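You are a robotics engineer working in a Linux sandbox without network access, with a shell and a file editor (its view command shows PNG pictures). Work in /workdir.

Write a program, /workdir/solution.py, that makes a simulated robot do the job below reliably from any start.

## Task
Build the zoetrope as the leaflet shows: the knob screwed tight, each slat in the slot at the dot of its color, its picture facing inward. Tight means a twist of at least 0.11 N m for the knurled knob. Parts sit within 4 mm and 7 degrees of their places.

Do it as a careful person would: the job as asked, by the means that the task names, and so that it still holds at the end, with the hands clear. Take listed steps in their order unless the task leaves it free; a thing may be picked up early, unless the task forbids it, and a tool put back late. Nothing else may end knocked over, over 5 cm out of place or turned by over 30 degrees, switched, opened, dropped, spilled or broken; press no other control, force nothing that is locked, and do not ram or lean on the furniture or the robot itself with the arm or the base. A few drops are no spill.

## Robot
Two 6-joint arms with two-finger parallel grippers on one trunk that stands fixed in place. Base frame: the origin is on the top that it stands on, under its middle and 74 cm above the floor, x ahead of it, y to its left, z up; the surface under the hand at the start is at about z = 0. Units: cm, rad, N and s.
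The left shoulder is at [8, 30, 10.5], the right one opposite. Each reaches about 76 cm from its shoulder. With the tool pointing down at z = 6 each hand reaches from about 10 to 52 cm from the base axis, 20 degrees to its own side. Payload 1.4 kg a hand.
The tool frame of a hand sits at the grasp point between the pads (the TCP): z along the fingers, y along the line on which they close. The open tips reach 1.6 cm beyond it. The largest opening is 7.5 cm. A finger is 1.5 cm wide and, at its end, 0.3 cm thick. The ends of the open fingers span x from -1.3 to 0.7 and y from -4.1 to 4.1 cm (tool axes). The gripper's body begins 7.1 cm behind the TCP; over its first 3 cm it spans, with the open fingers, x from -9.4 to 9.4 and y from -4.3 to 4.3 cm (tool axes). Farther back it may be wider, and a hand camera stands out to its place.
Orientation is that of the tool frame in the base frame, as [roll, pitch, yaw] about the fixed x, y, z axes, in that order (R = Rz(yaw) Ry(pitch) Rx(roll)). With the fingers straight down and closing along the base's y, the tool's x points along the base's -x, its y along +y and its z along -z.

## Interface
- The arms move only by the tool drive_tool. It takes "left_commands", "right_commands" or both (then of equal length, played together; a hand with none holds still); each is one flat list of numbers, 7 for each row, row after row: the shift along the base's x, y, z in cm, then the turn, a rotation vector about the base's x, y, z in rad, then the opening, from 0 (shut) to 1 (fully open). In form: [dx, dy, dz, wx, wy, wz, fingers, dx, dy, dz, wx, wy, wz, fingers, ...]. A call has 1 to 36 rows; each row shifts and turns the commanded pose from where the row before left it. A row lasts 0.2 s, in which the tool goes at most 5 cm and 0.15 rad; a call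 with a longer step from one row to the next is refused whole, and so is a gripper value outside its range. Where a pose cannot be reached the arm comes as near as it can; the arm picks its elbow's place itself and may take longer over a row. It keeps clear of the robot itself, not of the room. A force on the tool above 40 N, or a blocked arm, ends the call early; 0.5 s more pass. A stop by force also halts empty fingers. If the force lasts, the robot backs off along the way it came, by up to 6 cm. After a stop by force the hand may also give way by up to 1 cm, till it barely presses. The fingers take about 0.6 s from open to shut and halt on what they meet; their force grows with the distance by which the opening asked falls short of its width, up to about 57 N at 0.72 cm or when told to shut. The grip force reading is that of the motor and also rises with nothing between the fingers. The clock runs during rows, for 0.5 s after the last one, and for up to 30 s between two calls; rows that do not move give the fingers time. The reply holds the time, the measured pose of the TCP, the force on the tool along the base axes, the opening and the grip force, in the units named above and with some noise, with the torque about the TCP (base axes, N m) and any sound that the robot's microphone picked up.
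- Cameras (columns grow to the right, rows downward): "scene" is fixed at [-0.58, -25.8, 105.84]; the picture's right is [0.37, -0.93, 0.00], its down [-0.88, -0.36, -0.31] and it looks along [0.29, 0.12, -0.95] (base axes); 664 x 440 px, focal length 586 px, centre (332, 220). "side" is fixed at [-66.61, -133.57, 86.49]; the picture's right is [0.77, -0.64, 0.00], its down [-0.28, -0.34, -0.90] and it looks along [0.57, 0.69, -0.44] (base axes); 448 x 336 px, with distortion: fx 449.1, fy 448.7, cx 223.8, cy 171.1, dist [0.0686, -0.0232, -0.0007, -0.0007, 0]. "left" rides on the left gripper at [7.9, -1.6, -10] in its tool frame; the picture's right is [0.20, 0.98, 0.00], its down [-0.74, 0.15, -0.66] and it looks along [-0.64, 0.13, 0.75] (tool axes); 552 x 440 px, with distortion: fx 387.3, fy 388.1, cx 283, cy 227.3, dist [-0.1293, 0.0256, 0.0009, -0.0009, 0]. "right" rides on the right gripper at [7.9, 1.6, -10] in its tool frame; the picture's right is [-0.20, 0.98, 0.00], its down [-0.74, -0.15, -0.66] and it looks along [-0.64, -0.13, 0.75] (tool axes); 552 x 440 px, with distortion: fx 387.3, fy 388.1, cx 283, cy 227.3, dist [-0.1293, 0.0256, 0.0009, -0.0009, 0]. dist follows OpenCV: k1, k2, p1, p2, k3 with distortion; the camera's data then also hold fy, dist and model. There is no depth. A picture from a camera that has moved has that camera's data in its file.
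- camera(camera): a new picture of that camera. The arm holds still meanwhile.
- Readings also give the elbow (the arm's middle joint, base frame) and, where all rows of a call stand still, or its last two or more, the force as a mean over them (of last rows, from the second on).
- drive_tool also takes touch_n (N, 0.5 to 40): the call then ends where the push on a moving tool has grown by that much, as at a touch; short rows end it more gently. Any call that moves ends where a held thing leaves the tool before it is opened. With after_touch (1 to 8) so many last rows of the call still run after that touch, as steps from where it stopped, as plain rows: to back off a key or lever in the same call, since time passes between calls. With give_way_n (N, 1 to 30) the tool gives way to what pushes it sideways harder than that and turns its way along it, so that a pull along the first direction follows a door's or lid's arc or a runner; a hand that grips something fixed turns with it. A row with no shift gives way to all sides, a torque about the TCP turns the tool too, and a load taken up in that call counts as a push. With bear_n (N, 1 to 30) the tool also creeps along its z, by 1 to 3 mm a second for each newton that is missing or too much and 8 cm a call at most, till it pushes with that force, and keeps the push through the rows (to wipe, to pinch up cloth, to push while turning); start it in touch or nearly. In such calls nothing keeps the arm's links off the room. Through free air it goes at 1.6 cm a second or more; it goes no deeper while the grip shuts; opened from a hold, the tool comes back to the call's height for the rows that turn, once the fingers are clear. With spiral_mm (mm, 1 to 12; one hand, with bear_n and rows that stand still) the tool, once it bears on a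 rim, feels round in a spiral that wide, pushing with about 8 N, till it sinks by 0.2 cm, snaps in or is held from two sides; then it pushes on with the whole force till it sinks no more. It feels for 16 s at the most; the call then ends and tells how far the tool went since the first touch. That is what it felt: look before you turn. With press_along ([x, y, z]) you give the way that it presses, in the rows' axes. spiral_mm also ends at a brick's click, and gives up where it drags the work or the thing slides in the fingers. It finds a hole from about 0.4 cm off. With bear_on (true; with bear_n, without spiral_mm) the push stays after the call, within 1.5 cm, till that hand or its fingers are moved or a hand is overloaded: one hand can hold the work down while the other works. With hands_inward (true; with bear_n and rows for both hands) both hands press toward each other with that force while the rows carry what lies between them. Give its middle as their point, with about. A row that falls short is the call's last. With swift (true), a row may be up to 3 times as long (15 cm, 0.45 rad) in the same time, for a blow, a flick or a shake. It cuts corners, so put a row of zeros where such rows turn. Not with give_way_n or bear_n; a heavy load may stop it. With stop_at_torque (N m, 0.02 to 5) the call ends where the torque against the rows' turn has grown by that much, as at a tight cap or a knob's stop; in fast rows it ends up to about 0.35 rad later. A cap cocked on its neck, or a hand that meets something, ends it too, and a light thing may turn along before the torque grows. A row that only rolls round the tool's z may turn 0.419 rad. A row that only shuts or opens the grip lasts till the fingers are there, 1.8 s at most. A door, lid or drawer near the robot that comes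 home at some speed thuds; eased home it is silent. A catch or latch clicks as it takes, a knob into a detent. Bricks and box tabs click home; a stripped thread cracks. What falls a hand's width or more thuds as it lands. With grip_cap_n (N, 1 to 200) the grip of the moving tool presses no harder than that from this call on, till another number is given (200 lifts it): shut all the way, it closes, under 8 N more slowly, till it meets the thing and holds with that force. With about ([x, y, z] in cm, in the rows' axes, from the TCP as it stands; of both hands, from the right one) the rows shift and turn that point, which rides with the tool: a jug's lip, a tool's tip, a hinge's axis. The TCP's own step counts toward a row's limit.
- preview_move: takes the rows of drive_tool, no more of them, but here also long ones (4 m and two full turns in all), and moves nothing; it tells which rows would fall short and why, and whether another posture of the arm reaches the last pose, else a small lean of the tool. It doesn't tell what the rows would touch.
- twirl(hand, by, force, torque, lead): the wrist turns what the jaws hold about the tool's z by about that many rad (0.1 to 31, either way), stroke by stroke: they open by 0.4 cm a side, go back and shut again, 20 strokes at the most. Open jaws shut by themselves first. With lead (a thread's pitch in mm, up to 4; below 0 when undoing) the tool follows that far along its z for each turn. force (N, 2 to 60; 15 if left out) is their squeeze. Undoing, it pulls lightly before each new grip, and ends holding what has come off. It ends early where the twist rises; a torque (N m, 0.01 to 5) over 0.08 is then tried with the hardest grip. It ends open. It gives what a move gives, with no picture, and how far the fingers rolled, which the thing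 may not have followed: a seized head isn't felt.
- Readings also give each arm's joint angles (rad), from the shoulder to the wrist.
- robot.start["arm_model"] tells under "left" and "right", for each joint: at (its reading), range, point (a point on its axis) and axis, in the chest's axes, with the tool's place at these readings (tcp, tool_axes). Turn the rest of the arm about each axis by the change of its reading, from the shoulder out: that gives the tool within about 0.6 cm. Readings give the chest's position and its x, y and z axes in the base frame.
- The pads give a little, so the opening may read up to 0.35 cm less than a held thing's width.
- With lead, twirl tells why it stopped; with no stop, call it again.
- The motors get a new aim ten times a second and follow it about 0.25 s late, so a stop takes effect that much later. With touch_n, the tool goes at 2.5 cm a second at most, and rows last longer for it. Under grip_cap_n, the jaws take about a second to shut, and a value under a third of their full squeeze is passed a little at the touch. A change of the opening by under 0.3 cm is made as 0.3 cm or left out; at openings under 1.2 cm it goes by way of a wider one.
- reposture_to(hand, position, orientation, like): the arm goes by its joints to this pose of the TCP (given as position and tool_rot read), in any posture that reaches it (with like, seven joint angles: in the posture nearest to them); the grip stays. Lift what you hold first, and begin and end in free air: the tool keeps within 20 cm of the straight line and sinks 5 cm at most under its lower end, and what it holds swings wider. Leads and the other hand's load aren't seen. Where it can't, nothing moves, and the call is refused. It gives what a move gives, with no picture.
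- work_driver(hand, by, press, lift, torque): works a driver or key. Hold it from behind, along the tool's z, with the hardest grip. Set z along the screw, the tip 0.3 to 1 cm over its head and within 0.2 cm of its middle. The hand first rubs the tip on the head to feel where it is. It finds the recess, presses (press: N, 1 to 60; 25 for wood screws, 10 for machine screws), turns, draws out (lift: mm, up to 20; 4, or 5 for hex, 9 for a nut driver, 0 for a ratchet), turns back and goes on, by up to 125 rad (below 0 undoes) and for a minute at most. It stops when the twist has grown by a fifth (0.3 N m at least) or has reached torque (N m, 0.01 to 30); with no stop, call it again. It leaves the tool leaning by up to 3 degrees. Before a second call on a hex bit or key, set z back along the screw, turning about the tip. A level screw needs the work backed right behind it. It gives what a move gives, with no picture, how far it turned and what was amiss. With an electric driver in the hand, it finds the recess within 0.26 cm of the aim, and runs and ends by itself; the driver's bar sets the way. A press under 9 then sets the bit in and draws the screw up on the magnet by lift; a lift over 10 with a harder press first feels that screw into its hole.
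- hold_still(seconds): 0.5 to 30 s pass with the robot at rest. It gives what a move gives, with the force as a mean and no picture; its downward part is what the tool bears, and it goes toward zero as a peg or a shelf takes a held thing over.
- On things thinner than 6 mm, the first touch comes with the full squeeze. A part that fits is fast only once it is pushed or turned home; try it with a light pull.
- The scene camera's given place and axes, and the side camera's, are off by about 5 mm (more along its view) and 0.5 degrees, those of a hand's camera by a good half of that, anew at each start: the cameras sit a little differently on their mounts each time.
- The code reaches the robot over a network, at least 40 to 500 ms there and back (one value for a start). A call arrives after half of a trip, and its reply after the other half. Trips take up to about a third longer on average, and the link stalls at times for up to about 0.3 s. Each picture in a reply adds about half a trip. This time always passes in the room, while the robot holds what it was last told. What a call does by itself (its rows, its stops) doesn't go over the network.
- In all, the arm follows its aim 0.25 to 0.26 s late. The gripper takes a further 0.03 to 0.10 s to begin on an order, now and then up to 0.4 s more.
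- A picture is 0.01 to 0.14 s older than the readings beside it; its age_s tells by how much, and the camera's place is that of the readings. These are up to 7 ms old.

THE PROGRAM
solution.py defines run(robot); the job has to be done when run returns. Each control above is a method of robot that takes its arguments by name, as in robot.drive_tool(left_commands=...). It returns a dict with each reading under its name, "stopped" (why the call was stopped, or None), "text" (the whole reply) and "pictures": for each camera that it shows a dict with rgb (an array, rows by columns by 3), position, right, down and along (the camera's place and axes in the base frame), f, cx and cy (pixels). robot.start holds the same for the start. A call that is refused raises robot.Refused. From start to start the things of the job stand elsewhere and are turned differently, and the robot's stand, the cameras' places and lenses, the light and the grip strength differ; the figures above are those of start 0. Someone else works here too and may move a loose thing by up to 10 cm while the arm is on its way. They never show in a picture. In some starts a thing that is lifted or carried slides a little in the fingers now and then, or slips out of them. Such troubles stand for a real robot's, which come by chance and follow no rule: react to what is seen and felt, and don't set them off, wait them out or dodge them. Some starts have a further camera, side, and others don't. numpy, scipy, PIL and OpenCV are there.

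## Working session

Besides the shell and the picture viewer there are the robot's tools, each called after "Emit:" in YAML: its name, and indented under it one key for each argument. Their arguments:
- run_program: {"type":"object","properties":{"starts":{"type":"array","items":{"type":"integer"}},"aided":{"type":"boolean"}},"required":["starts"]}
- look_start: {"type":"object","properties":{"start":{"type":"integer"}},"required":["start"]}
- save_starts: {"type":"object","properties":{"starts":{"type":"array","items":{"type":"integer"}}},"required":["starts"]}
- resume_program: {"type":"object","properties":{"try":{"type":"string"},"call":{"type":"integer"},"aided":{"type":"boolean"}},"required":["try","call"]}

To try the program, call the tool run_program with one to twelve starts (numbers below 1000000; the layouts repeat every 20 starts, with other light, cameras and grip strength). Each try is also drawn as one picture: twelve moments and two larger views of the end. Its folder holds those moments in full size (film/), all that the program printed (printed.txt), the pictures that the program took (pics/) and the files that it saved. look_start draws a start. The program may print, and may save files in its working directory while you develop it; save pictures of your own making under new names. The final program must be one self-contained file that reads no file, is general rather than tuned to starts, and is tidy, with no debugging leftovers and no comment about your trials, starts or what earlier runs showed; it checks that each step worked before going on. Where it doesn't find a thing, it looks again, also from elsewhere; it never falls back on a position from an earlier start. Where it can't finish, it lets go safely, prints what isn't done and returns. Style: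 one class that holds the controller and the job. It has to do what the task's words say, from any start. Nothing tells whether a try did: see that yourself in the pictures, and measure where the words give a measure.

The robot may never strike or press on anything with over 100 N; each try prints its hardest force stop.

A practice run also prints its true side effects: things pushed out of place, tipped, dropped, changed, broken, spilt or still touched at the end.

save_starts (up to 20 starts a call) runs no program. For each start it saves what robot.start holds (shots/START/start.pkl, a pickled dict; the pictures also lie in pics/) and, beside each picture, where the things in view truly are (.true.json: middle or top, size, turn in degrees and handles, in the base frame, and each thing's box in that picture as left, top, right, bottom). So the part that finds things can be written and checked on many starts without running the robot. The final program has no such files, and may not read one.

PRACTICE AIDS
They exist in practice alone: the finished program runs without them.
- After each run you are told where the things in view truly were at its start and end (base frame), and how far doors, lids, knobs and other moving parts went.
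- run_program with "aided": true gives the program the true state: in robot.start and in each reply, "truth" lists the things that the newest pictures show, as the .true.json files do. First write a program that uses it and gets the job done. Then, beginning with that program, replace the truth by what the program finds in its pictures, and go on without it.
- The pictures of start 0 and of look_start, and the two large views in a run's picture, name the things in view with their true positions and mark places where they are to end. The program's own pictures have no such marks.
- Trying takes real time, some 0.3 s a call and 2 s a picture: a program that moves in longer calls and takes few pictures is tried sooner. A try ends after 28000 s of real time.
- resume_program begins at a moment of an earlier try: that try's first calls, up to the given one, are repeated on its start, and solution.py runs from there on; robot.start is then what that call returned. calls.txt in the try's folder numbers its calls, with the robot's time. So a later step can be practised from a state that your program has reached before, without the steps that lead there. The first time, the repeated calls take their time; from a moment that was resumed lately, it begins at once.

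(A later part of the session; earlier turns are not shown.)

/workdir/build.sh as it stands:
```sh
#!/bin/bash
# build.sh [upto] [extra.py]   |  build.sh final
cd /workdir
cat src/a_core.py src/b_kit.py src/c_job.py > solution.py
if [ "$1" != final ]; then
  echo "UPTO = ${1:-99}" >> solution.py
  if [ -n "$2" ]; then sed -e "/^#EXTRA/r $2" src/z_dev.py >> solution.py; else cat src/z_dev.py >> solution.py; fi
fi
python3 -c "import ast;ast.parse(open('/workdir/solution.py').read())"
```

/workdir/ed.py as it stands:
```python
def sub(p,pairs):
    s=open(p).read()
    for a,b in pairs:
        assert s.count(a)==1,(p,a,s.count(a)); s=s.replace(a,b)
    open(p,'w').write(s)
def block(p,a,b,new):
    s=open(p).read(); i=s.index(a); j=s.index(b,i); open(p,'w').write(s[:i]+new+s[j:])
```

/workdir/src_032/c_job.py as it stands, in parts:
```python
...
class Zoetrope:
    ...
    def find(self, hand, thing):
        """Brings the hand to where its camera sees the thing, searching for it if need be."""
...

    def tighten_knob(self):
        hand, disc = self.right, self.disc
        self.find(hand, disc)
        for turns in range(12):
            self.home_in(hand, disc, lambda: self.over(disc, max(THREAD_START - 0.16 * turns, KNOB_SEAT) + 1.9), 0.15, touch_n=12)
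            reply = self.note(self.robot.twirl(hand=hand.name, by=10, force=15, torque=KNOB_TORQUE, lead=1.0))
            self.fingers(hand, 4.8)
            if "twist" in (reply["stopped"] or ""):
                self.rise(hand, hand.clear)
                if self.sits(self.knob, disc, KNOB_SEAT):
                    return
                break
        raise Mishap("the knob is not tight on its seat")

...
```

```bash
cd /workdir && cat > solution.py <<'E'
import numpy as np
def rel(r):
    y = {x['name'][-4:]: x['yaw'] for x in r.get('truth', []) if x['name'] in ('zoetrope foot', 'knurled knob')}
    return y.get('knob'), y.get('foot')
def sweep(robot, tag, step, n, o, limit=9):
    out = []
    for k in range(n):
        r = robot.drive_tool(right_commands=[0, 0, 0, 0, 0, step, o] + [0, 0, 0, 0, 0, 0, o])
        out.append('%.1f/%s/%s:%.2f' % (np.degrees(r['right_tool_rot'][2]), *rel(r), r['right_torque'][2]))
        if r['right_torque'][2] > limit: break
    print(tag, ' '.join(out).replace('.0/', '/').replace('.0:', ':'))
def run(robot):
    robot.camera(camera='right'); robot.camera(camera='scene')
    sweep(robot, 'free ccw', 0.02, 6, 0.6); sweep(robot, 'free cw', -0.02, 6, 0.6)
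    r = robot.drive_tool(right_commands=[0, 0, 0, 0, 0, 0, 0] * 4)
    r = robot.drive_tool(right_commands=[0, 0, -0.15, 0, 0, 0, 0] * 2)
    print('gripped', r['right_opening'], r['right_wrist_force'], r['right_torque'], rel(r))
    sweep(robot, 'undo', 0.03, 22, 0)
    sweep(robot, 'do', -0.02, 46, 0, 0.3)
    robot.drive_tool(right_commands=[0, 0, 0, 0, 0, 0, 0.6] * 3)
E
```

```text
(no output)
```

Emit:
resume_program:
  try: "032_start1011"
  call: 213
  aided: true

```text
start 1011: the program ran to its end; ended at 716 s after 84 calls; force stops 0; side effects: none; picture: runs/035_start1011/film.png
truly, at the start (base frame, cm): zoetrope foot middle [34.9, -15.2, 4.6], turned 175.0 degrees; brass bearing middle [24.7, -42.7, 1.1], turned 91.0 degrees; slotted disc middle [38.3, -47.4, 1.9], turned -89.0 degrees; red slat middle [31.0, 10.0, 5.4], turned -94.0 degrees; orange slat middle [44.6, 16.2, 5.4], turned -94.0 degrees; yellow slat middle [24.8, 17.4, 5.4], turned -94.0 degrees; green slat middle [37.6, 9.6, 5.4], turned -94.0 degrees; teal slat middle [24.0, 3.4, 5.4], turned -94.0 degrees; blue slat middle [43.8, 2.2, 5.4], turned -94.0 degrees; purple slat middle [30.6, 3.0, 5.4], turned -94.0 degrees; pink slat middle [24.4, 10.4, 5.4], turned -94.0 degrees; brown slat middle [38.0, 16.6, 5.4], turned -94.0 degrees; white slat middle [31.4, 17.0, 5.4], turned -94.0 degrees; knurled knob middle [24.9, -52.7, 1.5], turned 91.0 degrees; red audio plug middle [39.1, 30.4, 1.1], turned 90.0 degrees; green audio plug middle [39.1, 26.0, 1.1], turned 90.0 degrees
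truly, at the end (base frame, cm): zoetrope foot middle [19.6, -10.8, 4.6], turned 154.0 degrees; slotted disc middle [19.6, -10.8, 6.4], turned 72.0 degrees; red slat middle [31.0, 10.0, 5.4], turned -94.0 degrees; orange slat middle [44.6, 16.2, 5.4], turned -94.0 degrees; yellow slat middle [24.8, 17.4, 5.4], turned -94.0 degrees; green slat middle [37.6, 9.6, 5.4], turned -94.0 degrees; teal slat middle [24.0, 3.4, 5.4], turned -94.0 degrees; blue slat middle [43.8, 2.2, 5.4], turned -94.0 degrees; purple slat middle [30.6, 3.0, 5.4], turned -94.0 degrees; pink slat middle [24.4, 10.4, 5.4], turned -94.0 degrees; brown slat middle [38.0, 16.6, 5.4], turned -94.0 degrees; white slat middle [31.4, 17.0, 5.4], turned -94.0 degrees; knurled knob middle [19.6, -10.8, 9.1], turned -155.0 degrees; yellow audio lead middle [31.1, 40.6, 0.6]; blue audio lead middle [31.1, 36.2, 0.6]; yellow audio plug middle [39.1, 39.2, 1.1], turned 90.0 degrees
free ccw -165.6/-146/154:0.00 -164.3/-146/154:0.00 -163.1/-146/154:-0.06 -161.9/-146/154:-0.02 -161.1/-146/154:-0.01 -159.6/-146/154:-0.02
free cw -160.5/-146/154:0.01 -161.4/-146/154:-0.01 -162.7/-146/154:0.00 -163.9/-146/154:0.02 -165.1/-146/154:0.03 -166.3/-146/154:0.03
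gripped 2.36 [2.8, 3.4, 10.1] [-0.4, -0.03, 0.01] (-146.0, 154.0)
undo -166.1/-145/154:-0.16 -164.3/-144/154:-0.20 -162.8/-142/154:-0.17 -160.6/-140/154:-0.18 -158.8/-138/154:-0.09 -157.2/-136/154:-0.09 -155.5/-135/154:-0.12 -153.4/-133/154:-0.07 -152/-131/154:-0.09 -150/-129/154:-0.04 -148.5/-128/154:-0.07 -146.5/-126/154:-0.09 -144.8/-124/154:-0.06 -143.1/-122/154:-0.05 -141.3/-120/154:-0.06 -139.9/-118/154:-0.06 -138.2/-117/154:-0.04 -136.6/-115/154:-0.05 -134.7/-113/154:-0.09 -132.7/-111/154:-0.05 -131/-109/154:-0.09 -129.3/-108/154:0.01
do -129.7/-108/154:-0.01 -130.2/-108/154:-0.02 -131.1/-109/154:0.00 -132.3/-110/154:0.02 -134/-112/154:0.04 -134.9/-113/154:0.06 -136.3/-114/154:0.03 -137.3/-115/154:0.01 -138.6/-117/154:0.02 -139.6/-117/154:0.06 -140.8/-119/154:0.07 -141.8/-120/154:0.03 -143.3/-121/154:0.01 -144.2/-122/154:0.01 -145.1/-123/154:0.06 -146.6/-124/154:0.04 -147.6/-125/154:0.04 -149.1/-127/154:0.03 -150.1/-128/154:0.04 -151/-129/154:0.10 -151.9/-130/154:0.06 -153.2/-131/154:0.14 -153.8/-132/154:0.06 -155.5/-133/154:0.10 -156.7/-134/154:0.16 -157.6/-135/154:0.12 -158.5/-136/154:0.07 -159.9/-137/154:0.10 -160.9/-138/154:0.09 -161.9/-139/154:0.15 -163.2/-141/154:0.14 -164.1/-142/154:0.17 -165.3/-143/154:0.18 -166/-143/154:0.17 -167.6/-145/154:0.22 -168.8/-146/154:0.13 -169.3/-147/154:0.21 -170.7/-148/154:0.14 -172/-149/154:0.15 -173.2/-150/154:0.23 -174.3/-151/154:0.22 -175.5/-152/154:0.17 -176.9/-154/154:0.22 -177.7/-155/154:0.20 -178.5/-155/154:0.38
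```

```bash
cd /workdir && for s in 1010 1012 1013 1014 1015 1016 1017 1018 1019; do echo -n "$s: "; grep twirl runs/032_start$s/calls.txt | tail -1; done; cat > solution.py <<'E'
import numpy as np
def rel(r):
    y = {x['name'][-4:]: x['yaw'] for x in r.get('truth', []) if x['name'] in ('zoetrope foot', 'knurled knob')}
    return y['knob'] - y['foot']
def sweep(robot, step, n, o, zero, stop=999):
    out = []
    for k in range(n):
        r = robot.drive_tool(right_commands=[0, 0, 0, 0, 0, step, o] + [0, 0, 0, 0, 0, 0, o])
        out.append((-((rel(r) - zero + 180) % 360 - 180), r['right_torque'][2]))
        if out[-1][0] > stop: break
    return np.array(out)
def run(robot):
    robot.camera(camera='right'); zero = rel(robot.camera(camera='scene'))
    a = sweep(robot, 0.02, 10, 0.6, zero)[3:, 1].mean(); b = sweep(robot, -0.02, 10, 0.6, zero)[3:, 1].mean()
    robot.drive_tool(right_commands=[0, 0, 0, 0, 0, 0, 0] * 4)
    robot.drive_tool(right_commands=[0, 0, -0.15, 0, 0, 0, 0] * 2)
    u = sweep(robot, 0.03, 24, 0, zero); d = sweep(robot, -0.015, 70, 0, zero, 5)
    ramp = d[d[:, 0] > -12]; k, t0 = np.polyfit(ramp[:, 0], ramp[:, 1], 1)
    print('free ccw %.3f cw %.3f; undo first %.3f; running %.3f; at the final angle %.3f (slope %.4f/deg); net %.3f' % (a, b, u[1:4, 1].mean(), d[(d[:, 0] < -30)][4:, 1].mean(), t0, k, t0 - b))
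    robot.drive_tool(right_commands=[0, 0, 0, 0, 0, 0, 0.6] * 3)
E
```

```text
1010: 157 476.8 s twirl
1012: 147 348.7 s twirl
1013: 165 393.6 s twirl
1014: 149 362.5 s twirl
1015: 161 482.2 s twirl
1016: 163 448.6 s twirl
1017: 211 494.5 s twirl
1018: 184 590.6 s twirl
1019: 147 392.6 s twirl
```

Emit:
resume_program:
  try: "032_start1018"
  call: 185
  aided: true

```text
start 1018: the program ran to its end; ended at 736 s after 119 calls; force stops 0; side effects: none; picture: runs/036_start1018/film.png
truly, at the start (base frame, cm): zoetrope foot middle [39.0, -13.4, 4.6], turned -118.0 degrees; brass bearing middle [24.5, -42.1, 1.1], turned 93.0 degrees; slotted disc middle [38.2, -46.4, 1.9], turned -87.0 degrees; red slat middle [32.0, 9.4, 5.4], turned -88.0 degrees; orange slat middle [44.9, 17.0, 5.4], turned -88.0 degrees; yellow slat middle [25.1, 16.1, 5.4], turned -88.0 degrees; green slat middle [38.6, 9.7, 5.4], turned -88.0 degrees; teal slat middle [25.7, 2.1, 5.4], turned -88.0 degrees; blue slat middle [45.5, 3.0, 5.4], turned -88.0 degrees; purple slat middle [32.3, 2.4, 5.4], turned -88.0 degrees; pink slat middle [25.4, 9.1, 5.4], turned -88.0 degrees; brown slat middle [38.3, 16.7, 5.4], turned -88.0 degrees; white slat middle [31.7, 16.4, 5.4], turned -88.0 degrees; knurled knob middle [24.9, -52.0, 1.5], turned 93.0 degrees; red audio plug middle [39.1, 30.4, 1.1], turned 90.0 degrees; green audio plug middle [39.1, 26.0, 1.1], turned 90.0 degrees
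truly, at the end (base frame, cm): zoetrope foot middle [20.2, -11.7, 4.6], turned -118.0 degrees; brass bearing middle [20.3, -11.7, 4.2], turned -179.0 degrees; slotted disc middle [20.2, -11.7, 6.4], turned -57.0 degrees; red slat middle [32.0, 9.4, 5.4], turned -88.0 degrees; orange slat middle [44.9, 17.0, 5.4], turned -88.0 degrees; yellow slat middle [25.1, 16.1, 5.4], turned -88.0 degrees; green slat middle [38.6, 9.7, 5.4], turned -88.0 degrees; teal slat middle [25.7, 2.1, 5.4], turned -88.0 degrees; blue slat middle [45.5, 3.0, 5.4], turned -88.0 degrees; purple slat middle [32.3, 2.4, 5.4], turned -88.0 degrees; pink slat middle [25.4, 9.1, 5.4], turned -88.0 degrees; brown slat middle [38.3, 16.7, 5.4], turned -88.0 degrees; white slat middle [31.7, 16.4, 5.4], turned -88.0 degrees; knurled knob middle [20.2, -11.7, 9.1], turned -161.0 degrees; yellow audio lead middle [31.1, 40.6, 0.6]; blue audio lead middle [31.1, 36.2, 0.6]
free ccw -0.021 cw 0.016; undo first -0.140; running 0.025; at the final angle 0.346 (slope 0.0299/deg); net 0.331
```

Emit:
resume_program:
  try: "032_start1015"
  call: 162
  aided: true

```text
start 1015: the program ran to its end; ended at 638 s after 105 calls; force stops 0; side effects: none; picture: runs/037_start1015/film.png
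truly, at the start (base frame, cm): zoetrope foot middle [33.9, -28.6, 4.6], turned -103.0 degrees; brass bearing middle [25.6, -45.3, 1.1], turned 92.0 degrees; slotted disc middle [39.2, -49.9, 1.9], turned -88.0 degrees; red slat middle [30.6, 9.9, 5.4], turned -91.0 degrees; orange slat middle [43.9, 16.7, 5.4], turned -91.0 degrees; yellow slat middle [24.1, 16.9, 5.4], turned -91.0 degrees; green slat middle [37.2, 9.8, 5.4], turned -91.0 degrees; teal slat middle [24.0, 2.9, 5.4], turned -91.0 degrees; blue slat middle [43.8, 2.7, 5.4], turned -91.0 degrees; purple slat middle [30.6, 2.9, 5.4], turned -91.0 degrees; pink slat middle [24.0, 9.9, 5.4], turned -91.0 degrees; brown slat middle [37.3, 16.8, 5.4], turned -91.0 degrees; white slat middle [30.7, 16.9, 5.4], turned -91.0 degrees; knurled knob middle [25.9, -55.3, 1.5], turned 92.0 degrees; red audio plug middle [39.1, 30.4, 1.1], turned 90.0 degrees; green audio plug middle [39.1, 26.0, 1.1], turned 90.0 degrees
truly, at the end (base frame, cm): zoetrope foot middle [19.8, -11.7, 4.6], turned -103.0 degrees; brass bearing middle [19.8, -11.7, 4.2], turned 178.0 degrees; slotted disc middle [19.8, -11.7, 6.4], turned -8.0 degrees; red slat middle [30.6, 9.9, 5.4], turned -91.0 degrees; orange slat middle [43.9, 16.7, 5.4], turned -91.0 degrees; yellow slat middle [24.1, 16.9, 5.4], turned -91.0 degrees; green slat middle [37.2, 9.8, 5.4], turned -91.0 degrees; teal slat middle [24.0, 2.9, 5.4], turned -91.0 degrees; blue slat middle [43.8, 2.7, 5.4], turned -91.0 degrees; purple slat middle [30.6, 2.9, 5.4], turned -91.0 degrees; pink slat middle [24.0, 9.9, 5.4], turned -91.0 degrees; brown slat middle [37.3, 16.8, 5.4], turned -91.0 degrees; white slat middle [30.7, 16.9, 5.4], turned -91.0 degrees; knurled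 knob middle [19.8, -11.7, 9.1], turned -165.0 degrees; yellow audio lead middle [31.1, 40.6, 0.6]; blue audio lead middle [31.1, 36.2, 0.6]
free ccw -0.016 cw 0.003; undo first -0.123; running 0.032; at the final angle 0.157 (slope 0.0071/deg); net 0.154
```

Emit:
resume_program:
  try: "032_start1014"
  call: 150
  aided: true

```text
start 1014: the program ran to its end; ended at 494 s after 119 calls; force stops 0; side effects: none; picture: runs/038_start1014/film.png
truly, at the start (base frame, cm): zoetrope foot middle [25.1, -18.4, 4.6], turned -6.0 degrees; brass bearing middle [19.3, -40.3, 1.1], turned 89.0 degrees; slotted disc middle [32.8, -45.6, 1.9], turned -91.0 degrees; red slat middle [26.7, 14.4, 5.4], turned -93.0 degrees; orange slat middle [40.2, 20.7, 5.4], turned -93.0 degrees; yellow slat middle [20.5, 21.8, 5.4], turned -93.0 degrees; green slat middle [33.2, 14.1, 5.4], turned -93.0 degrees; teal slat middle [19.7, 7.8, 5.4], turned -93.0 degrees; blue slat middle [39.4, 6.7, 5.4], turned -93.0 degrees; purple slat middle [26.3, 7.4, 5.4], turned -93.0 degrees; pink slat middle [20.1, 14.8, 5.4], turned -93.0 degrees; brown slat middle [33.6, 21.1, 5.4], turned -93.0 degrees; white slat middle [27.0, 21.4, 5.4], turned -93.0 degrees; knurled knob middle [19.2, -50.3, 1.5], turned 89.0 degrees; green audio plug middle [39.1, 33.4, 1.1], turned 90.0 degrees; green audio plug middle [34.1, 31.0, 1.1], turned 90.0 degrees
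truly, at the end (base frame, cm): zoetrope foot middle [20.1, -7.2, 4.6], turned -7.0 degrees; brass bearing middle [20.1, -7.2, 4.2], turned -177.0 degrees; slotted disc middle [20.1, -7.2, 6.4], turned 1.0 degrees; red slat middle [26.7, 14.4, 5.4], turned -93.0 degrees; orange slat middle [40.2, 20.7, 5.4], turned -93.0 degrees; yellow slat middle [20.5, 21.8, 5.4], turned -93.0 degrees; green slat middle [33.2, 14.1, 5.4], turned -93.0 degrees; teal slat middle [19.7, 7.8, 5.4], turned -93.0 degrees; blue slat middle [39.4, 6.7, 5.4], turned -93.0 degrees; purple slat middle [26.3, 7.4, 5.4], turned -93.0 degrees; pink slat middle [20.1, 14.8, 5.4], turned -93.0 degrees; brown slat middle [33.6, 21.1, 5.4], turned -93.0 degrees; white slat middle [27.0, 21.4, 5.4], turned -93.0 degrees; knurled knob middle [20.1, -7.2, 9.1], turned -158.0 degrees; yellow audio plug middle [34.1, 44.2, 1.1], turned 90.0 degrees; yellow audio lead middle [26.1, 45.6, 0.6]
free ccw -0.031 cw 0.016; undo first -0.167; running 0.039; at the final angle 0.331 (slope 0.0326/deg); net 0.315
```

Emit:
resume_program:
  try: "032_start1016"
  call: 164
  aided: true

```text
start 1016: the program ran to its end; ended at 601 s after 119 calls; force stops 0; side effects: none; picture: runs/039_start1016/film.png
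truly, at the start (base frame, cm): zoetrope foot middle [35.9, -17.7, 4.6], turned 132.0 degrees; brass bearing middle [20.0, -39.4, 1.1], turned 90.0 degrees; slotted disc middle [33.5, -44.4, 1.9], turned -90.0 degrees; red slat middle [26.4, 14.5, 5.4], turned -90.0 degrees; orange slat middle [39.6, 21.5, 5.4], turned -90.0 degrees; yellow slat middle [19.8, 21.5, 5.4], turned -90.0 degrees; green slat middle [33.0, 14.5, 5.4], turned -90.0 degrees; teal slat middle [19.8, 7.5, 5.4], turned -90.0 degrees; blue slat middle [39.6, 7.5, 5.4], turned -90.0 degrees; purple slat middle [26.4, 7.5, 5.4], turned -90.0 degrees; pink slat middle [19.8, 14.5, 5.4], turned -90.0 degrees; brown slat middle [33.0, 21.5, 5.4], turned -90.0 degrees; white slat middle [26.4, 21.5, 5.4], turned -90.0 degrees; knurled knob middle [20.0, -49.4, 1.5], turned 90.0 degrees; green audio plug middle [39.1, 33.4, 1.1], turned 90.0 degrees; green audio plug middle [34.1, 31.0, 1.1], turned 90.0 degrees
truly, at the end (base frame, cm): zoetrope foot middle [20.2, -7.8, 4.6], turned 131.0 degrees; brass bearing middle [20.2, -7.9, 4.2], turned -179.0 degrees; slotted disc middle [20.2, -7.9, 6.4], turned -5.0 degrees; red slat middle [26.4, 14.5, 5.4], turned -90.0 degrees; orange slat middle [39.6, 21.5, 5.4], turned -90.0 degrees; yellow slat middle [19.8, 21.5, 5.4], turned -90.0 degrees; green slat middle [33.0, 14.5, 5.4], turned -90.0 degrees; teal slat middle [19.8, 7.5, 5.4], turned -90.0 degrees; blue slat middle [39.6, 7.5, 5.4], turned -90.0 degrees; purple slat middle [26.4, 7.5, 5.4], turned -90.0 degrees; pink slat middle [19.8, 14.5, 5.4], turned -90.0 degrees; brown slat middle [33.0, 21.5, 5.4], turned -90.0 degrees; white slat middle [26.4, 21.5, 5.4], turned -90.0 degrees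; knurled knob middle [20.2, -7.8, 9.1], turned -158.0 degrees; yellow audio plug middle [34.1, 44.2, 1.1], turned 90.0 degrees; yellow audio lead middle [26.1, 45.6, 0.6]
free ccw -0.014 cw 0.027; undo first -0.180; running 0.030; at the final angle 0.341 (slope 0.0306/deg); net 0.314
```

```bash
cd /workdir && python3 - <<'E'
from ed import *
sub('src/c_job.py',[
("""    def tighten_knob(self):
        hand, disc = self.right, self.disc
        self.find(hand, disc)
        for turns in range(12):
""","""    def tighten_knob(self):
        \"\"\"Screws the knob down till it has met the full twist twice, each time with a new grip.\"\"\"
        hand, disc = self.right, self.disc
        self.find(hand, disc)
        twists = 0
        for turns in range(13):
"""),
("""            if "twist" in (reply["stopped"] or ""):
""","""            twists += "twist" in (reply["stopped"] or "")
            if twists == 2:
"""),
])
E
./build.sh final && diff solution.py solution_032.py.bak; md5sum solution.py
cat > chk.py <<'E'
"""chk.py: paste-free check of end states is done by eye; this lists what each try printed."""
import sys,glob
for d in sorted(glob.glob(f'runs/{sys.argv[1]}*')): print(d, sum('twirl' in l for l in open(d+'/calls.txt')), open(d+'/printed.txt').read().strip().split('\n'))
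E
```

```text
1243d1242
<         """Screws the knob down till it has met the full twist twice, each time with a new grip."""
1246,1247c1245
<         twists = 0
<         for turns in range(13):
---
>         for turns in range(12):
1251,1252c1249
<             twists += "twist" in (reply["stopped"] or "")
<             if twists == 2:
---
>             if "twist" in (reply["stopped"] or ""):
b9cb8e240a30270d6dc1e1cbf811966c  solution.py
```

Emit:
run_program:
  starts: [2020,2021,2022,2023,2024,2025,2026,2027,2028,2029]

```text
start 2020: the program ran to its end; ended at 747 s after 479 calls; force stops 0; side effects: none; picture: runs/040_start2020/film.png
truly, at the start (base frame, cm): zoetrope foot middle [26.3, -18.4, 4.6], turned -7.0 degrees; brass bearing middle [20.0, -38.1, 1.1], turned 88.0 degrees; slotted disc middle [33.3, -43.6, 1.9], turned -92.0 degrees; red slat middle [26.4, 14.5, 5.4], turned -90.0 degrees; orange slat middle [39.6, 21.5, 5.4], turned -90.0 degrees; yellow slat middle [19.8, 21.5, 5.4], turned -90.0 degrees; green slat middle [33.0, 14.5, 5.4], turned -90.0 degrees; teal slat middle [19.8, 7.5, 5.4], turned -90.0 degrees; blue slat middle [39.6, 7.5, 5.4], turned -90.0 degrees; purple slat middle [26.4, 7.5, 5.4], turned -90.0 degrees; pink slat middle [19.8, 14.5, 5.4], turned -90.0 degrees; brown slat middle [33.0, 21.5, 5.4], turned -90.0 degrees; white slat middle [26.4, 21.5, 5.4], turned -90.0 degrees; knurled knob middle [19.6, -48.1, 1.5], turned 88.0 degrees; green audio plug middle [39.1, 33.4, 1.1], turned 90.0 degrees; green audio plug middle [34.1, 31.0, 1.1], turned 90.0 degrees
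truly, at the end (base frame, cm): zoetrope foot middle [20.0, -6.2, 4.6], turned -7.0 degrees; brass bearing middle [20.0, -6.2, 4.2], turned 157.0 degrees; slotted disc middle [20.0, -6.2, 6.4], turned 68.0 degrees; red slat middle [13.5, -3.5, 10.5], turned 68.0 degrees; orange slat middle [16.4, -0.4, 10.5], turned 32.0 degrees; yellow slat middle [20.4, 0.4, 10.5], turned -4.0 degrees; green slat middle [24.3, -1.1, 10.5], turned -40.0 degrees; teal slat middle [26.4, -4.7, 10.5], turned -76.0 degrees; blue slat middle [26.0, -8.7, 10.5], turned -112.0 degrees; purple slat middle [23.6, -12.2, 10.5], turned -148.0 degrees; pink slat middle [19.4, -13.2, 10.5], turned 176.0 degrees; brown slat middle [15.4, -11.6, 10.5], turned 140.0 degrees; white slat middle [13.1, -7.9, 10.5], turned 104.0 degrees; knurled knob middle [20.0, -6.2, 9.1], turned -162.0 degrees; yellow audio plug middle [34.1, 44.2, 1.1], turned 90.0 degrees; yellow audio lead middle [26.1, 45.6, 0.6]
The zoetrope is built.

start 2021: the program ran to its end; ended at 769 s after 427 calls; force stops 0; side effects: none; picture: runs/040_start2021/film.png
truly, at the start (base frame, cm): zoetrope foot middle [41.3, -28.0, 4.6], turned 85.0 degrees; brass bearing middle [25.7, -44.9, 1.1], turned 88.0 degrees; slotted disc middle [39.1, -50.3, 1.9], turned -92.0 degrees; red slat middle [31.4, 9.5, 5.4], turned -90.0 degrees; orange slat middle [44.6, 16.5, 5.4], turned -90.0 degrees; yellow slat middle [24.8, 16.5, 5.4], turned -90.0 degrees; green slat middle [38.0, 9.5, 5.4], turned -90.0 degrees; teal slat middle [24.8, 2.5, 5.4], turned -90.0 degrees; blue slat middle [44.6, 2.5, 5.4], turned -90.0 degrees; purple slat middle [31.4, 2.5, 5.4], turned -90.0 degrees; pink slat middle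 [24.8, 9.5, 5.4], turned -90.0 degrees; brown slat middle [38.0, 16.5, 5.4], turned -90.0 degrees; white slat middle [31.4, 16.5, 5.4], turned -90.0 degrees; knurled knob middle [25.4, -54.9, 1.5], turned 88.0 degrees; red audio plug middle [39.1, 30.4, 1.1], turned 90.0 degrees; green audio plug middle [39.1, 26.0, 1.1], turned 90.0 degrees
truly, at the end (base frame, cm): zoetrope foot middle [20.1, -13.2, 4.6], turned 83.0 degrees; brass bearing middle [20.1, -13.3, 4.2], turned 177.0 degrees; slotted disc middle [20.1, -13.3, 6.4], turned 69.0 degrees; red slat middle [13.5, -10.8, 10.5], turned 69.0 degrees; orange slat middle [16.3, -7.6, 10.5], turned 33.0 degrees; yellow slat middle [20.4, -6.5, 10.5], turned -3.0 degrees; green slat middle [24.3, -8.0, 10.5], turned -38.0 degrees; teal slat middle [26.6, -11.5, 10.5], turned -75.0 degrees; blue slat middle [26.4, -15.7, 10.5], turned -111.0 degrees; purple slat middle [23.8, -18.9, 10.5], turned -147.0 degrees; pink slat middle [19.7, -20.3, 10.5], turned 177.0 degrees; brown slat middle [15.8, -18.6, 10.5], turned 141.0 degrees; white slat middle [13.7, -15.0, 10.5], turned 105.0 degrees; knurled knob middle [20.1, -13.2, 9.1], turned -166.0 degrees; yellow audio lead middle [31.1, 40.6, 0.6]; zoetrope tray middle [35.1, -50.2, 0.6], turned -92.0 degrees
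The zoetrope is built.

start 2022: the program ran to its end; ended at 796 s after 484 calls; force stops 0; side effects: none; picture: runs/040_start2022/film.png
truly, at the start (base frame, cm): zoetrope foot middle [35.3, -14.6, 4.6], turned 22.0 degrees; brass bearing middle [25.0, -43.6, 1.1], turned 94.0 degrees; slotted disc middle [38.8, -47.7, 1.9], turned -86.0 degrees; red slat middle [31.4, 9.6, 5.4], turned -94.0 degrees; orange slat middle [45.0, 15.7, 5.4], turned -94.0 degrees; yellow slat middle [25.3, 17.0, 5.4], turned -94.0 degrees; green slat middle [38.0, 9.2, 5.4], turned -94.0 degrees; teal slat middle [24.3, 3.1, 5.4], turned -94.0 degrees; blue slat middle [44.1, 1.7, 5.4], turned -94.0 degrees; purple slat middle [30.9, 2.6, 5.4], turned -94.0 degrees; pink slat middle [24.8, 10.1, 5.4], turned -94.0 degrees; brown slat middle [38.5, 16.1, 5.4], turned -94.0 degrees; white slat middle [31.9, 16.6, 5.4], turned -94.0 degrees; knurled knob middle [25.6, -53.6, 1.5], turned 94.0 degrees; red audio plug middle [39.1, 30.4, 1.1], turned 90.0 degrees; green audio plug middle [39.1, 26.0, 1.1], turned 90.0 degrees
truly, at the end (base frame, cm): zoetrope foot middle [20.3, -12.4, 4.6], turned 22.0 degrees; brass bearing middle [20.3, -12.4, 4.2], turned -131.0 degrees; slotted disc middle [20.3, -12.4, 6.4], turned 69.0 degrees; red slat middle [14.2, -10.1, 10.5], turned 69.0 degrees; orange slat middle [16.5, -6.6, 10.5], turned 33.0 degrees; yellow slat middle [20.6, -5.9, 10.5], turned -3.0 degrees; green slat middle [24.6, -7.1, 10.5], turned -38.0 degrees; teal slat middle [26.9, -10.7, 10.5], turned -76.0 degrees; blue slat middle [26.7, -14.9, 10.5], turned -111.0 degrees; purple slat middle [24.1, -18.3, 10.5], turned -147.0 degrees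; pink slat middle [19.9, -19.4, 10.5], turned 177.0 degrees; brown slat middle [15.9, -17.9, 10.5], turned 141.0 degrees; white slat middle [13.5, -14.3, 10.5], turned 105.0 degrees; knurled knob middle [20.3, -12.4, 9.1], turned -164.0 degrees; yellow audio lead middle [31.1, 40.6, 0.6]; zoetrope tray middle [34.8, -47.9, 0.6], turned -86.0 degrees
mounting the bearing: the bearing slipped out of the right hand
The zoetrope is built.

start 2023: the program ran to its end; ended at 793 s after 440 calls; force stops 0; side effects: none; picture: runs/040_start2023/film.png
truly, at the start (base frame, cm): zoetrope foot middle [33.1, -17.5, 4.6], turned 143.0 degrees; brass bearing middle [25.4, -39.0, 1.1], turned 95.0 degrees; slotted disc middle [39.3, -42.7, 1.9], turned -85.0 degrees; red slat middle [32.1, 9.9, 5.4], turned -88.0 degrees; orange slat middle [45.0, 17.4, 5.4], turned -88.0 degrees; yellow slat middle [25.3, 16.6, 5.4], turned -88.0 degrees; green slat middle [38.7, 10.2, 5.4], turned -88.0 degrees; teal slat middle [25.8, 2.6, 5.4], turned -88.0 degrees; blue slat middle [45.6, 3.4, 5.4], turned -88.0 degrees; purple slat middle [32.4, 2.9, 5.4], turned -88.0 degrees; pink slat middle [25.5, 9.6, 5.4], turned -88.0 degrees; brown slat middle [38.4, 17.2, 5.4], turned -88.0 degrees; white slat middle [31.9, 16.9, 5.4], turned -88.0 degrees; knurled knob middle [26.3, -48.9, 1.5], turned 95.0 degrees; red audio plug middle [39.1, 30.4, 1.1], turned 90.0 degrees; green audio plug middle [39.1, 26.0, 1.1], turned 90.0 degrees
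truly, at the end (base frame, cm): zoetrope foot middle [20.4, -11.7, 4.6], turned 143.0 degrees; brass bearing middle [20.4, -11.8, 4.2], turned 174.0 degrees; slotted disc middle [20.4, -11.8, 6.4], turned 69.0 degrees; red slat middle [14.2, -9.4, 10.5], turned 69.0 degrees; orange slat middle [16.6, -5.9, 10.5], turned 33.0 degrees; yellow slat middle [20.7, -5.2, 10.5], turned -3.0 degrees; green slat middle [24.7, -6.5, 10.5], turned -39.0 degrees; teal slat middle [27.0, -10.0, 10.5], turned -75.0 degrees; blue slat middle [26.5, -14.1, 10.5], turned -111.0 degrees; purple slat middle [24.1, -17.5, 10.5], turned -147.0 degrees; pink slat middle [20.0, -18.7, 10.5], turned 177.0 degrees; brown slat middle [16.0, -17.2, 10.5], turned 141.0 degrees; white slat middle [13.6, -13.6, 10.5], turned 105.0 degrees; knurled knob middle [20.4, -11.7, 9.1], turned -170.0 degrees; yellow audio lead middle [31.1, 40.6, 0.6]; zoetrope tray middle [35.3, -43.1, 0.6], turned -85.0 degrees
The zoetrope is built.

start 2024: the program ran to its end; ended at 755 s after 458 calls; force stops 0; side effects: none; picture: runs/040_start2024/film.png
truly, at the start (base frame, cm): zoetrope foot middle [23.9, -9.3, 4.6], turned 8.0 degrees; brass bearing middle [20.0, -35.6, 1.1], turned 79.0 degrees; slotted disc middle [32.2, -43.2, 1.9], turned -101.0 degrees; red slat middle [25.1, 15.3, 5.4], turned -90.0 degrees; orange slat middle [38.3, 22.3, 5.4], turned -90.0 degrees; yellow slat middle [18.5, 22.3, 5.4], turned -90.0 degrees; green slat middle [31.7, 15.3, 5.4], turned -90.0 degrees; teal slat middle [18.5, 8.3, 5.4], turned -90.0 degrees; blue slat middle [38.3, 8.3, 5.4], turned -90.0 degrees; purple slat middle [25.1, 8.3, 5.4], turned -90.0 degrees; pink slat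 middle [18.5, 15.3, 5.4], turned -90.0 degrees; brown slat middle [31.7, 22.3, 5.4], turned -90.0 degrees; white slat middle [25.1, 22.3, 5.4], turned -90.0 degrees; knurled knob middle [18.0, -45.4, 1.5], turned 79.0 degrees; green audio plug middle [39.1, 33.4, 1.1], turned 90.0 degrees; green audio plug middle [34.1, 31.0, 1.1], turned 90.0 degrees
truly, at the end (base frame, cm): zoetrope foot middle [20.5, -7.5, 4.6], turned 8.0 degrees; brass bearing middle [20.5, -7.5, 4.2], turned 142.0 degrees; slotted disc middle [20.5, -7.5, 6.4], turned 69.0 degrees; red slat middle [14.1, -5.1, 10.5], turned 69.0 degrees; orange slat middle [16.6, -1.6, 10.5], turned 33.0 degrees; yellow slat middle [20.8, -0.7, 10.5], turned -3.0 degrees; green slat middle [24.8, -2.2, 10.5], turned -38.0 degrees; teal slat middle [27.0, -5.7, 10.5], turned -75.0 degrees; blue slat middle [26.8, -9.9, 10.5], turned -111.0 degrees; purple slat middle [24.2, -13.2, 10.5], turned -147.0 degrees; pink slat middle [20.1, -14.3, 10.5], turned 177.0 degrees; brown slat middle [16.1, -12.9, 10.5], turned 141.0 degrees; white slat middle [13.7, -9.3, 10.5], turned 105.0 degrees; knurled knob middle [20.5, -7.5, 9.1], turned -170.0 degrees; yellow audio plug middle [34.1, 44.2, 1.1], turned 90.0 degrees; yellow audio lead middle [26.1, 45.6, 0.6]
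The zoetrope is built.

start 2025: the program ran to its end; ended at 798 s after 444 calls; force stops 0; side effects: none; picture: runs/040_start2025/film.png
truly, at the start (base frame, cm): zoetrope foot middle [29.1, -18.7, 4.6], turned -124.0 degrees; brass bearing middle [26.0, -42.5, 1.1], turned 84.0 degrees; slotted disc middle [38.9, -48.9, 1.9], turned -96.0 degrees; red slat middle [28.3, 9.9, 5.4], turned -88.0 degrees; orange slat middle [41.4, 17.3, 5.4], turned -88.0 degrees; yellow slat middle [21.6, 16.7, 5.4], turned -88.0 degrees; green slat middle [34.9, 10.1, 5.4], turned -88.0 degrees; teal slat middle [21.9, 2.7, 5.4], turned -88.0 degrees; blue slat middle [41.7, 3.3, 5.4], turned -88.0 degrees; purple slat middle [28.5, 2.9, 5.4], turned -88.0 degrees; pink slat middle [21.8, 9.7, 5.4], turned -88.0 degrees; brown slat middle [34.8, 17.1, 5.4], turned -88.0 degrees; white slat middle [28.2, 16.9, 5.4], turned -88.0 degrees; knurled knob middle [24.9, -52.4, 1.5], turned 84.0 degrees; red audio plug middle [39.1, 30.4, 1.1], turned 90.0 degrees; green audio plug middle [39.1, 26.0, 1.1], turned 90.0 degrees
truly, at the end (base frame, cm): zoetrope foot middle [20.5, -11.7, 4.6], turned -124.0 degrees; brass bearing middle [20.4, -11.7, 4.2], turned 151.0 degrees; slotted disc middle [20.4, -11.7, 6.4], turned 69.0 degrees; red slat middle [13.9, -9.3, 10.5], turned 69.0 degrees; orange slat middle [16.6, -5.9, 10.5], turned 33.0 degrees; yellow slat middle [20.7, -5.2, 10.5], turned -3.0 degrees; green slat middle [24.6, -6.4, 10.5], turned -39.0 degrees; teal slat middle [26.8, -10.0, 10.5], turned -75.0 degrees; blue slat middle [26.8, -14.2, 10.5], turned -111.0 degrees; purple slat middle [24.2, -17.4, 10.5], turned -147.0 degrees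; pink slat middle [20.1, -18.3, 10.5], turned 177.0 degrees; brown slat middle [16.2, -17.1, 10.5], turned 141.0 degrees; white slat middle [13.7, -13.6, 10.5], turned 105.0 degrees; knurled knob middle [20.5, -11.7, 9.1], turned -176.0 degrees; yellow audio lead middle [31.1, 40.6, 0.6]; zoetrope tray middle [35.0, -48.5, 0.6], turned -96.0 degrees
The zoetrope is built.

start 2026: the program ran to its end; ended at 809 s after 428 calls; force stops 0; side effects: none; picture: runs/040_start2026/film.png
truly, at the start (base frame, cm): zoetrope foot middle [31.0, -15.4, 4.6], turned 78.0 degrees; brass bearing middle [19.0, -34.6, 1.1], turned 93.0 degrees; slotted disc middle [32.8, -38.9, 1.9], turned -87.0 degrees; red slat middle [26.4, 19.5, 5.4], turned -90.0 degrees; orange slat middle [39.6, 26.5, 5.4], turned -90.0 degrees; yellow slat middle [19.8, 26.5, 5.4], turned -90.0 degrees; green slat middle [33.0, 19.5, 5.4], turned -90.0 degrees; teal slat middle [19.8, 12.5, 5.4], turned -90.0 degrees; blue slat middle [39.6, 12.5, 5.4], turned -90.0 degrees; purple slat middle [26.4, 12.5, 5.4], turned -90.0 degrees; pink slat middle [19.8, 19.5, 5.4], turned -90.0 degrees; brown slat middle [33.0, 26.5, 5.4], turned -90.0 degrees; white slat middle [26.4, 26.5, 5.4], turned -90.0 degrees; knurled knob middle [19.5, -44.6, 1.5], turned 93.0 degrees; green audio plug middle [34.1, 36.0, 1.1], turned 90.0 degrees; green audio plug middle [39.1, 38.4, 1.1], turned 90.0 degrees
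truly, at the end (base frame, cm): zoetrope foot middle [19.9, -6.9, 4.6], turned 78.0 degrees; brass bearing middle [19.9, -6.9, 4.2], turned 150.0 degrees; slotted disc middle [19.9, -6.9, 6.4], turned 69.0 degrees; red slat middle [13.4, -4.4, 10.5], turned 69.0 degrees; orange slat middle [16.1, -1.0, 10.5], turned 33.0 degrees; yellow slat middle [20.2, -0.3, 10.5], turned -3.0 degrees; green slat middle [24.2, -1.6, 10.5], turned -39.0 degrees; teal slat middle [26.3, -5.2, 10.5], turned -75.0 degrees; blue slat middle [26.2, -9.3, 10.5], turned -111.0 degrees; purple slat middle [23.6, -12.6, 10.5], turned -147.0 degrees; pink slat middle [19.6, -13.9, 10.5], turned 177.0 degrees; brown slat middle [15.7, -12.2, 10.5], turned 141.0 degrees; white slat middle [13.4, -8.7, 10.5], turned 105.0 degrees; knurled knob middle [19.9, -6.9, 9.1], turned -163.0 degrees; blue audio plug middle [34.1, 44.8, 1.1], turned 90.0 degrees; yellow audio plug middle [34.1, 49.2, 1.1], turned 90.0 degrees
The zoetrope is built.

start 2027: the program ran to its end; ended at 714 s after 427 calls; force stops 0; side effects: none; picture: runs/040_start2027/film.png
truly, at the start (base frame, cm): zoetrope foot middle [34.8, -21.0, 4.6], turned -152.0 degrees; brass bearing middle [19.4, -40.1, 1.1], turned 93.0 degrees; slotted disc middle [33.1, -44.4, 1.9], turned -87.0 degrees; red slat middle [26.1, 14.6, 5.4], turned -88.0 degrees; orange slat middle [39.0, 22.1, 5.4], turned -88.0 degrees; yellow slat middle [19.2, 21.4, 5.4], turned -88.0 degrees; green slat middle [32.7, 14.9, 5.4], turned -88.0 degrees; teal slat middle [19.7, 7.4, 5.4], turned -88.0 degrees; blue slat middle [39.5, 8.1, 5.4], turned -88.0 degrees; purple slat middle [26.3, 7.7, 5.4], turned -88.0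 degrees; pink slat middle [19.5, 14.4, 5.4], turned -88.0 degrees; brown slat middle [32.4, 21.9, 5.4], turned -88.0 degrees; white slat middle [25.8, 21.6, 5.4], turned -88.0 degrees; knurled knob middle [19.9, -50.1, 1.5], turned 93.0 degrees; green audio plug middle [39.1, 33.4, 1.1], turned 90.0 degrees; green audio plug middle [34.1, 31.0, 1.1], turned 90.0 degrees
truly, at the end (base frame, cm): zoetrope foot middle [20.2, -7.5, 4.6], turned -153.0 degrees; brass bearing middle [20.1, -7.5, 4.2], turned 159.0 degrees; slotted disc middle [20.1, -7.5, 6.4], turned 66.0 degrees; red slat middle [13.7, -4.7, 10.5], turned 66.0 degrees; orange slat middle [16.6, -1.4, 10.5], turned 30.0 degrees; yellow slat middle [20.8, -0.9, 10.5], turned -6.0 degrees; green slat middle [24.8, -2.3, 10.5], turned -42.0 degrees; teal slat middle [27.0, -6.0, 10.5], turned -78.0 degrees; blue slat middle [26.3, -10.2, 10.5], turned -114.0 degrees; purple slat middle [23.5, -13.2, 10.5], turned -150.0 degrees; pink slat middle [19.5, -14.4, 10.5], turned 174.0 degrees; brown slat middle [15.5, -12.7, 10.5], turned 138.0 degrees; white slat middle [13.3, -9.0, 10.5], turned 102.0 degrees; knurled knob middle [20.2, -7.5, 9.1], turned -153.0 degrees; yellow audio plug middle [34.1, 44.2, 1.1], turned 90.0 degrees; yellow audio lead middle [26.1, 45.6, 0.6]
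The zoetrope is built.

start 2028: the program ran to its end; ended at 783 s after 476 calls; force stops 0; side effects: none; picture: runs/040_start2028/film.png
truly, at the start (base frame, cm): zoetrope foot middle [34.0, -18.6, 4.6], turned -61.0 degrees; brass bearing middle [24.0, -40.6, 1.1], turned 88.0 degrees; slotted disc middle [37.3, -46.1, 1.9], turned -92.0 degrees; red slat middle [28.5, 10.2, 5.4], turned -91.0 degrees; orange slat middle [41.8, 17.1, 5.4], turned -91.0 degrees; yellow slat middle [22.0, 17.3, 5.4], turned -91.0 degrees; green slat middle [35.1, 10.1, 5.4], turned -91.0 degrees; teal slat middle [21.8, 3.3, 5.4], turned -91.0 degrees; blue slat middle [41.6, 3.1, 5.4], turned -91.0 degrees; purple slat middle [28.4, 3.2, 5.4], turned -91.0 degrees; pink slat middle [21.9, 10.3, 5.4], turned -91.0 degrees; brown slat middle [35.2, 17.1, 5.4], turned -91.0 degrees; white slat middle [28.6, 17.2, 5.4], turned -91.0 degrees; knurled knob middle [23.6, -50.6, 1.5], turned 88.0 degrees; red audio plug middle [39.1, 30.4, 1.1], turned 90.0 degrees; green audio plug middle [39.1, 26.0, 1.1], turned 90.0 degrees
truly, at the end (base frame, cm): zoetrope foot middle [20.6, -11.8, 4.6], turned -62.0 degrees; brass bearing middle [20.6, -11.9, 4.2], turned 156.0 degrees; slotted disc middle [20.6, -11.9, 6.4], turned 69.0 degrees; red slat middle [14.1, -9.3, 10.5], turned 69.0 degrees; orange slat middle [17.0, -6.3, 10.5], turned 33.0 degrees; yellow slat middle [21.0, -5.3, 10.5], turned -3.0 degrees; green slat middle [24.9, -6.6, 10.5], turned -39.0 degrees; teal slat middle [27.0, -10.2, 10.5], turned -75.0 degrees; blue slat middle [27.0, -14.3, 10.5], turned -111.0 degrees; purple slat middle [24.4, -17.8, 10.5], turned -147.0 degrees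; pink slat middle [20.2, -18.5, 10.5], turned 177.0 degrees; brown slat middle [16.5, -17.0, 10.5], turned 141.0 degrees; white slat middle [14.2, -13.6, 10.5], turned 105.0 degrees; knurled knob middle [20.6, -11.8, 9.1], turned -167.0 degrees; zoetrope tray middle [33.3, -45.9, 0.6], turned -92.0 degrees; yellow audio lead middle [31.1, 40.6, 0.6]
The zoetrope is built.

start 2029: the program ran to its end; ended at 818 s after 462 calls; force stops 0; side effects: none; picture: runs/040_start2029/film.png
truly, at the start (base frame, cm): zoetrope foot middle [41.9, -15.4, 4.6], turned -12.0 degrees; brass bearing middle [25.7, -31.3, 1.1], turned 88.0 degrees; slotted disc middle [39.0, -36.8, 1.9], turned -92.0 degrees; red slat middle [31.0, 19.4, 5.4], turned -92.0 degrees; orange slat middle [44.4, 26.0, 5.4], turned -92.0 degrees; yellow slat middle [24.6, 26.6, 5.4], turned -92.0 degrees; green slat middle [37.6, 19.2, 5.4], turned -92.0 degrees; teal slat middle [24.2, 12.6, 5.4], turned -92.0 degrees; blue slat middle [44.0, 12.0, 5.4], turned -92.0 degrees; purple slat middle [30.8, 12.4, 5.4], turned -92.0 degrees; pink slat middle [24.4, 19.6, 5.4], turned -92.0 degrees; brown slat middle [37.8, 26.2, 5.4], turned -92.0 degrees; white slat middle [31.2, 26.4, 5.4], turned -92.0 degrees; knurled knob middle [25.3, -41.2, 1.5], turned 88.0 degrees; green audio plug middle [39.1, 36.0, 1.1], turned 90.0 degrees; zoetrope tray middle [35.0, -36.6, 0.6], turned -92.0 degrees
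truly, at the end (base frame, cm): zoetrope foot middle [20.3, -7.9, 4.6], turned -14.0 degrees; brass bearing middle [20.2, -7.9, 4.2], turned 143.0 degrees; slotted disc middle [20.2, -7.9, 6.4], turned 70.0 degrees; red slat middle [13.9, -5.6, 10.5], turned 70.0 degrees; orange slat middle [16.5, -2.4, 10.5], turned 34.0 degrees; yellow slat middle [20.4, -1.1, 10.5], turned -2.0 degrees; green slat middle [24.5, -2.4, 10.5], turned -38.0 degrees; teal slat middle [27.0, -6.0, 10.5], turned -74.0 degrees; blue slat middle [26.6, -10.2, 10.5], turned -110.0 degrees; purple slat middle [24.2, -13.7, 10.5], turned -146.0 degrees; pink slat middle [20.0, -14.9, 10.5], turned 178.0 degrees; brown slat middle [15.9, -13.4, 10.5], turned 142.0 degrees; white slat middle [13.5, -9.9, 10.5], turned 106.0 degrees; knurled knob middle [20.3, -7.9, 9.1], turned 179.0 degrees; blue audio lead middle [31.1, 46.2, 0.6]; yellow audio lead middle [31.1, 50.6, 0.6]
The zoetrope is built.
```

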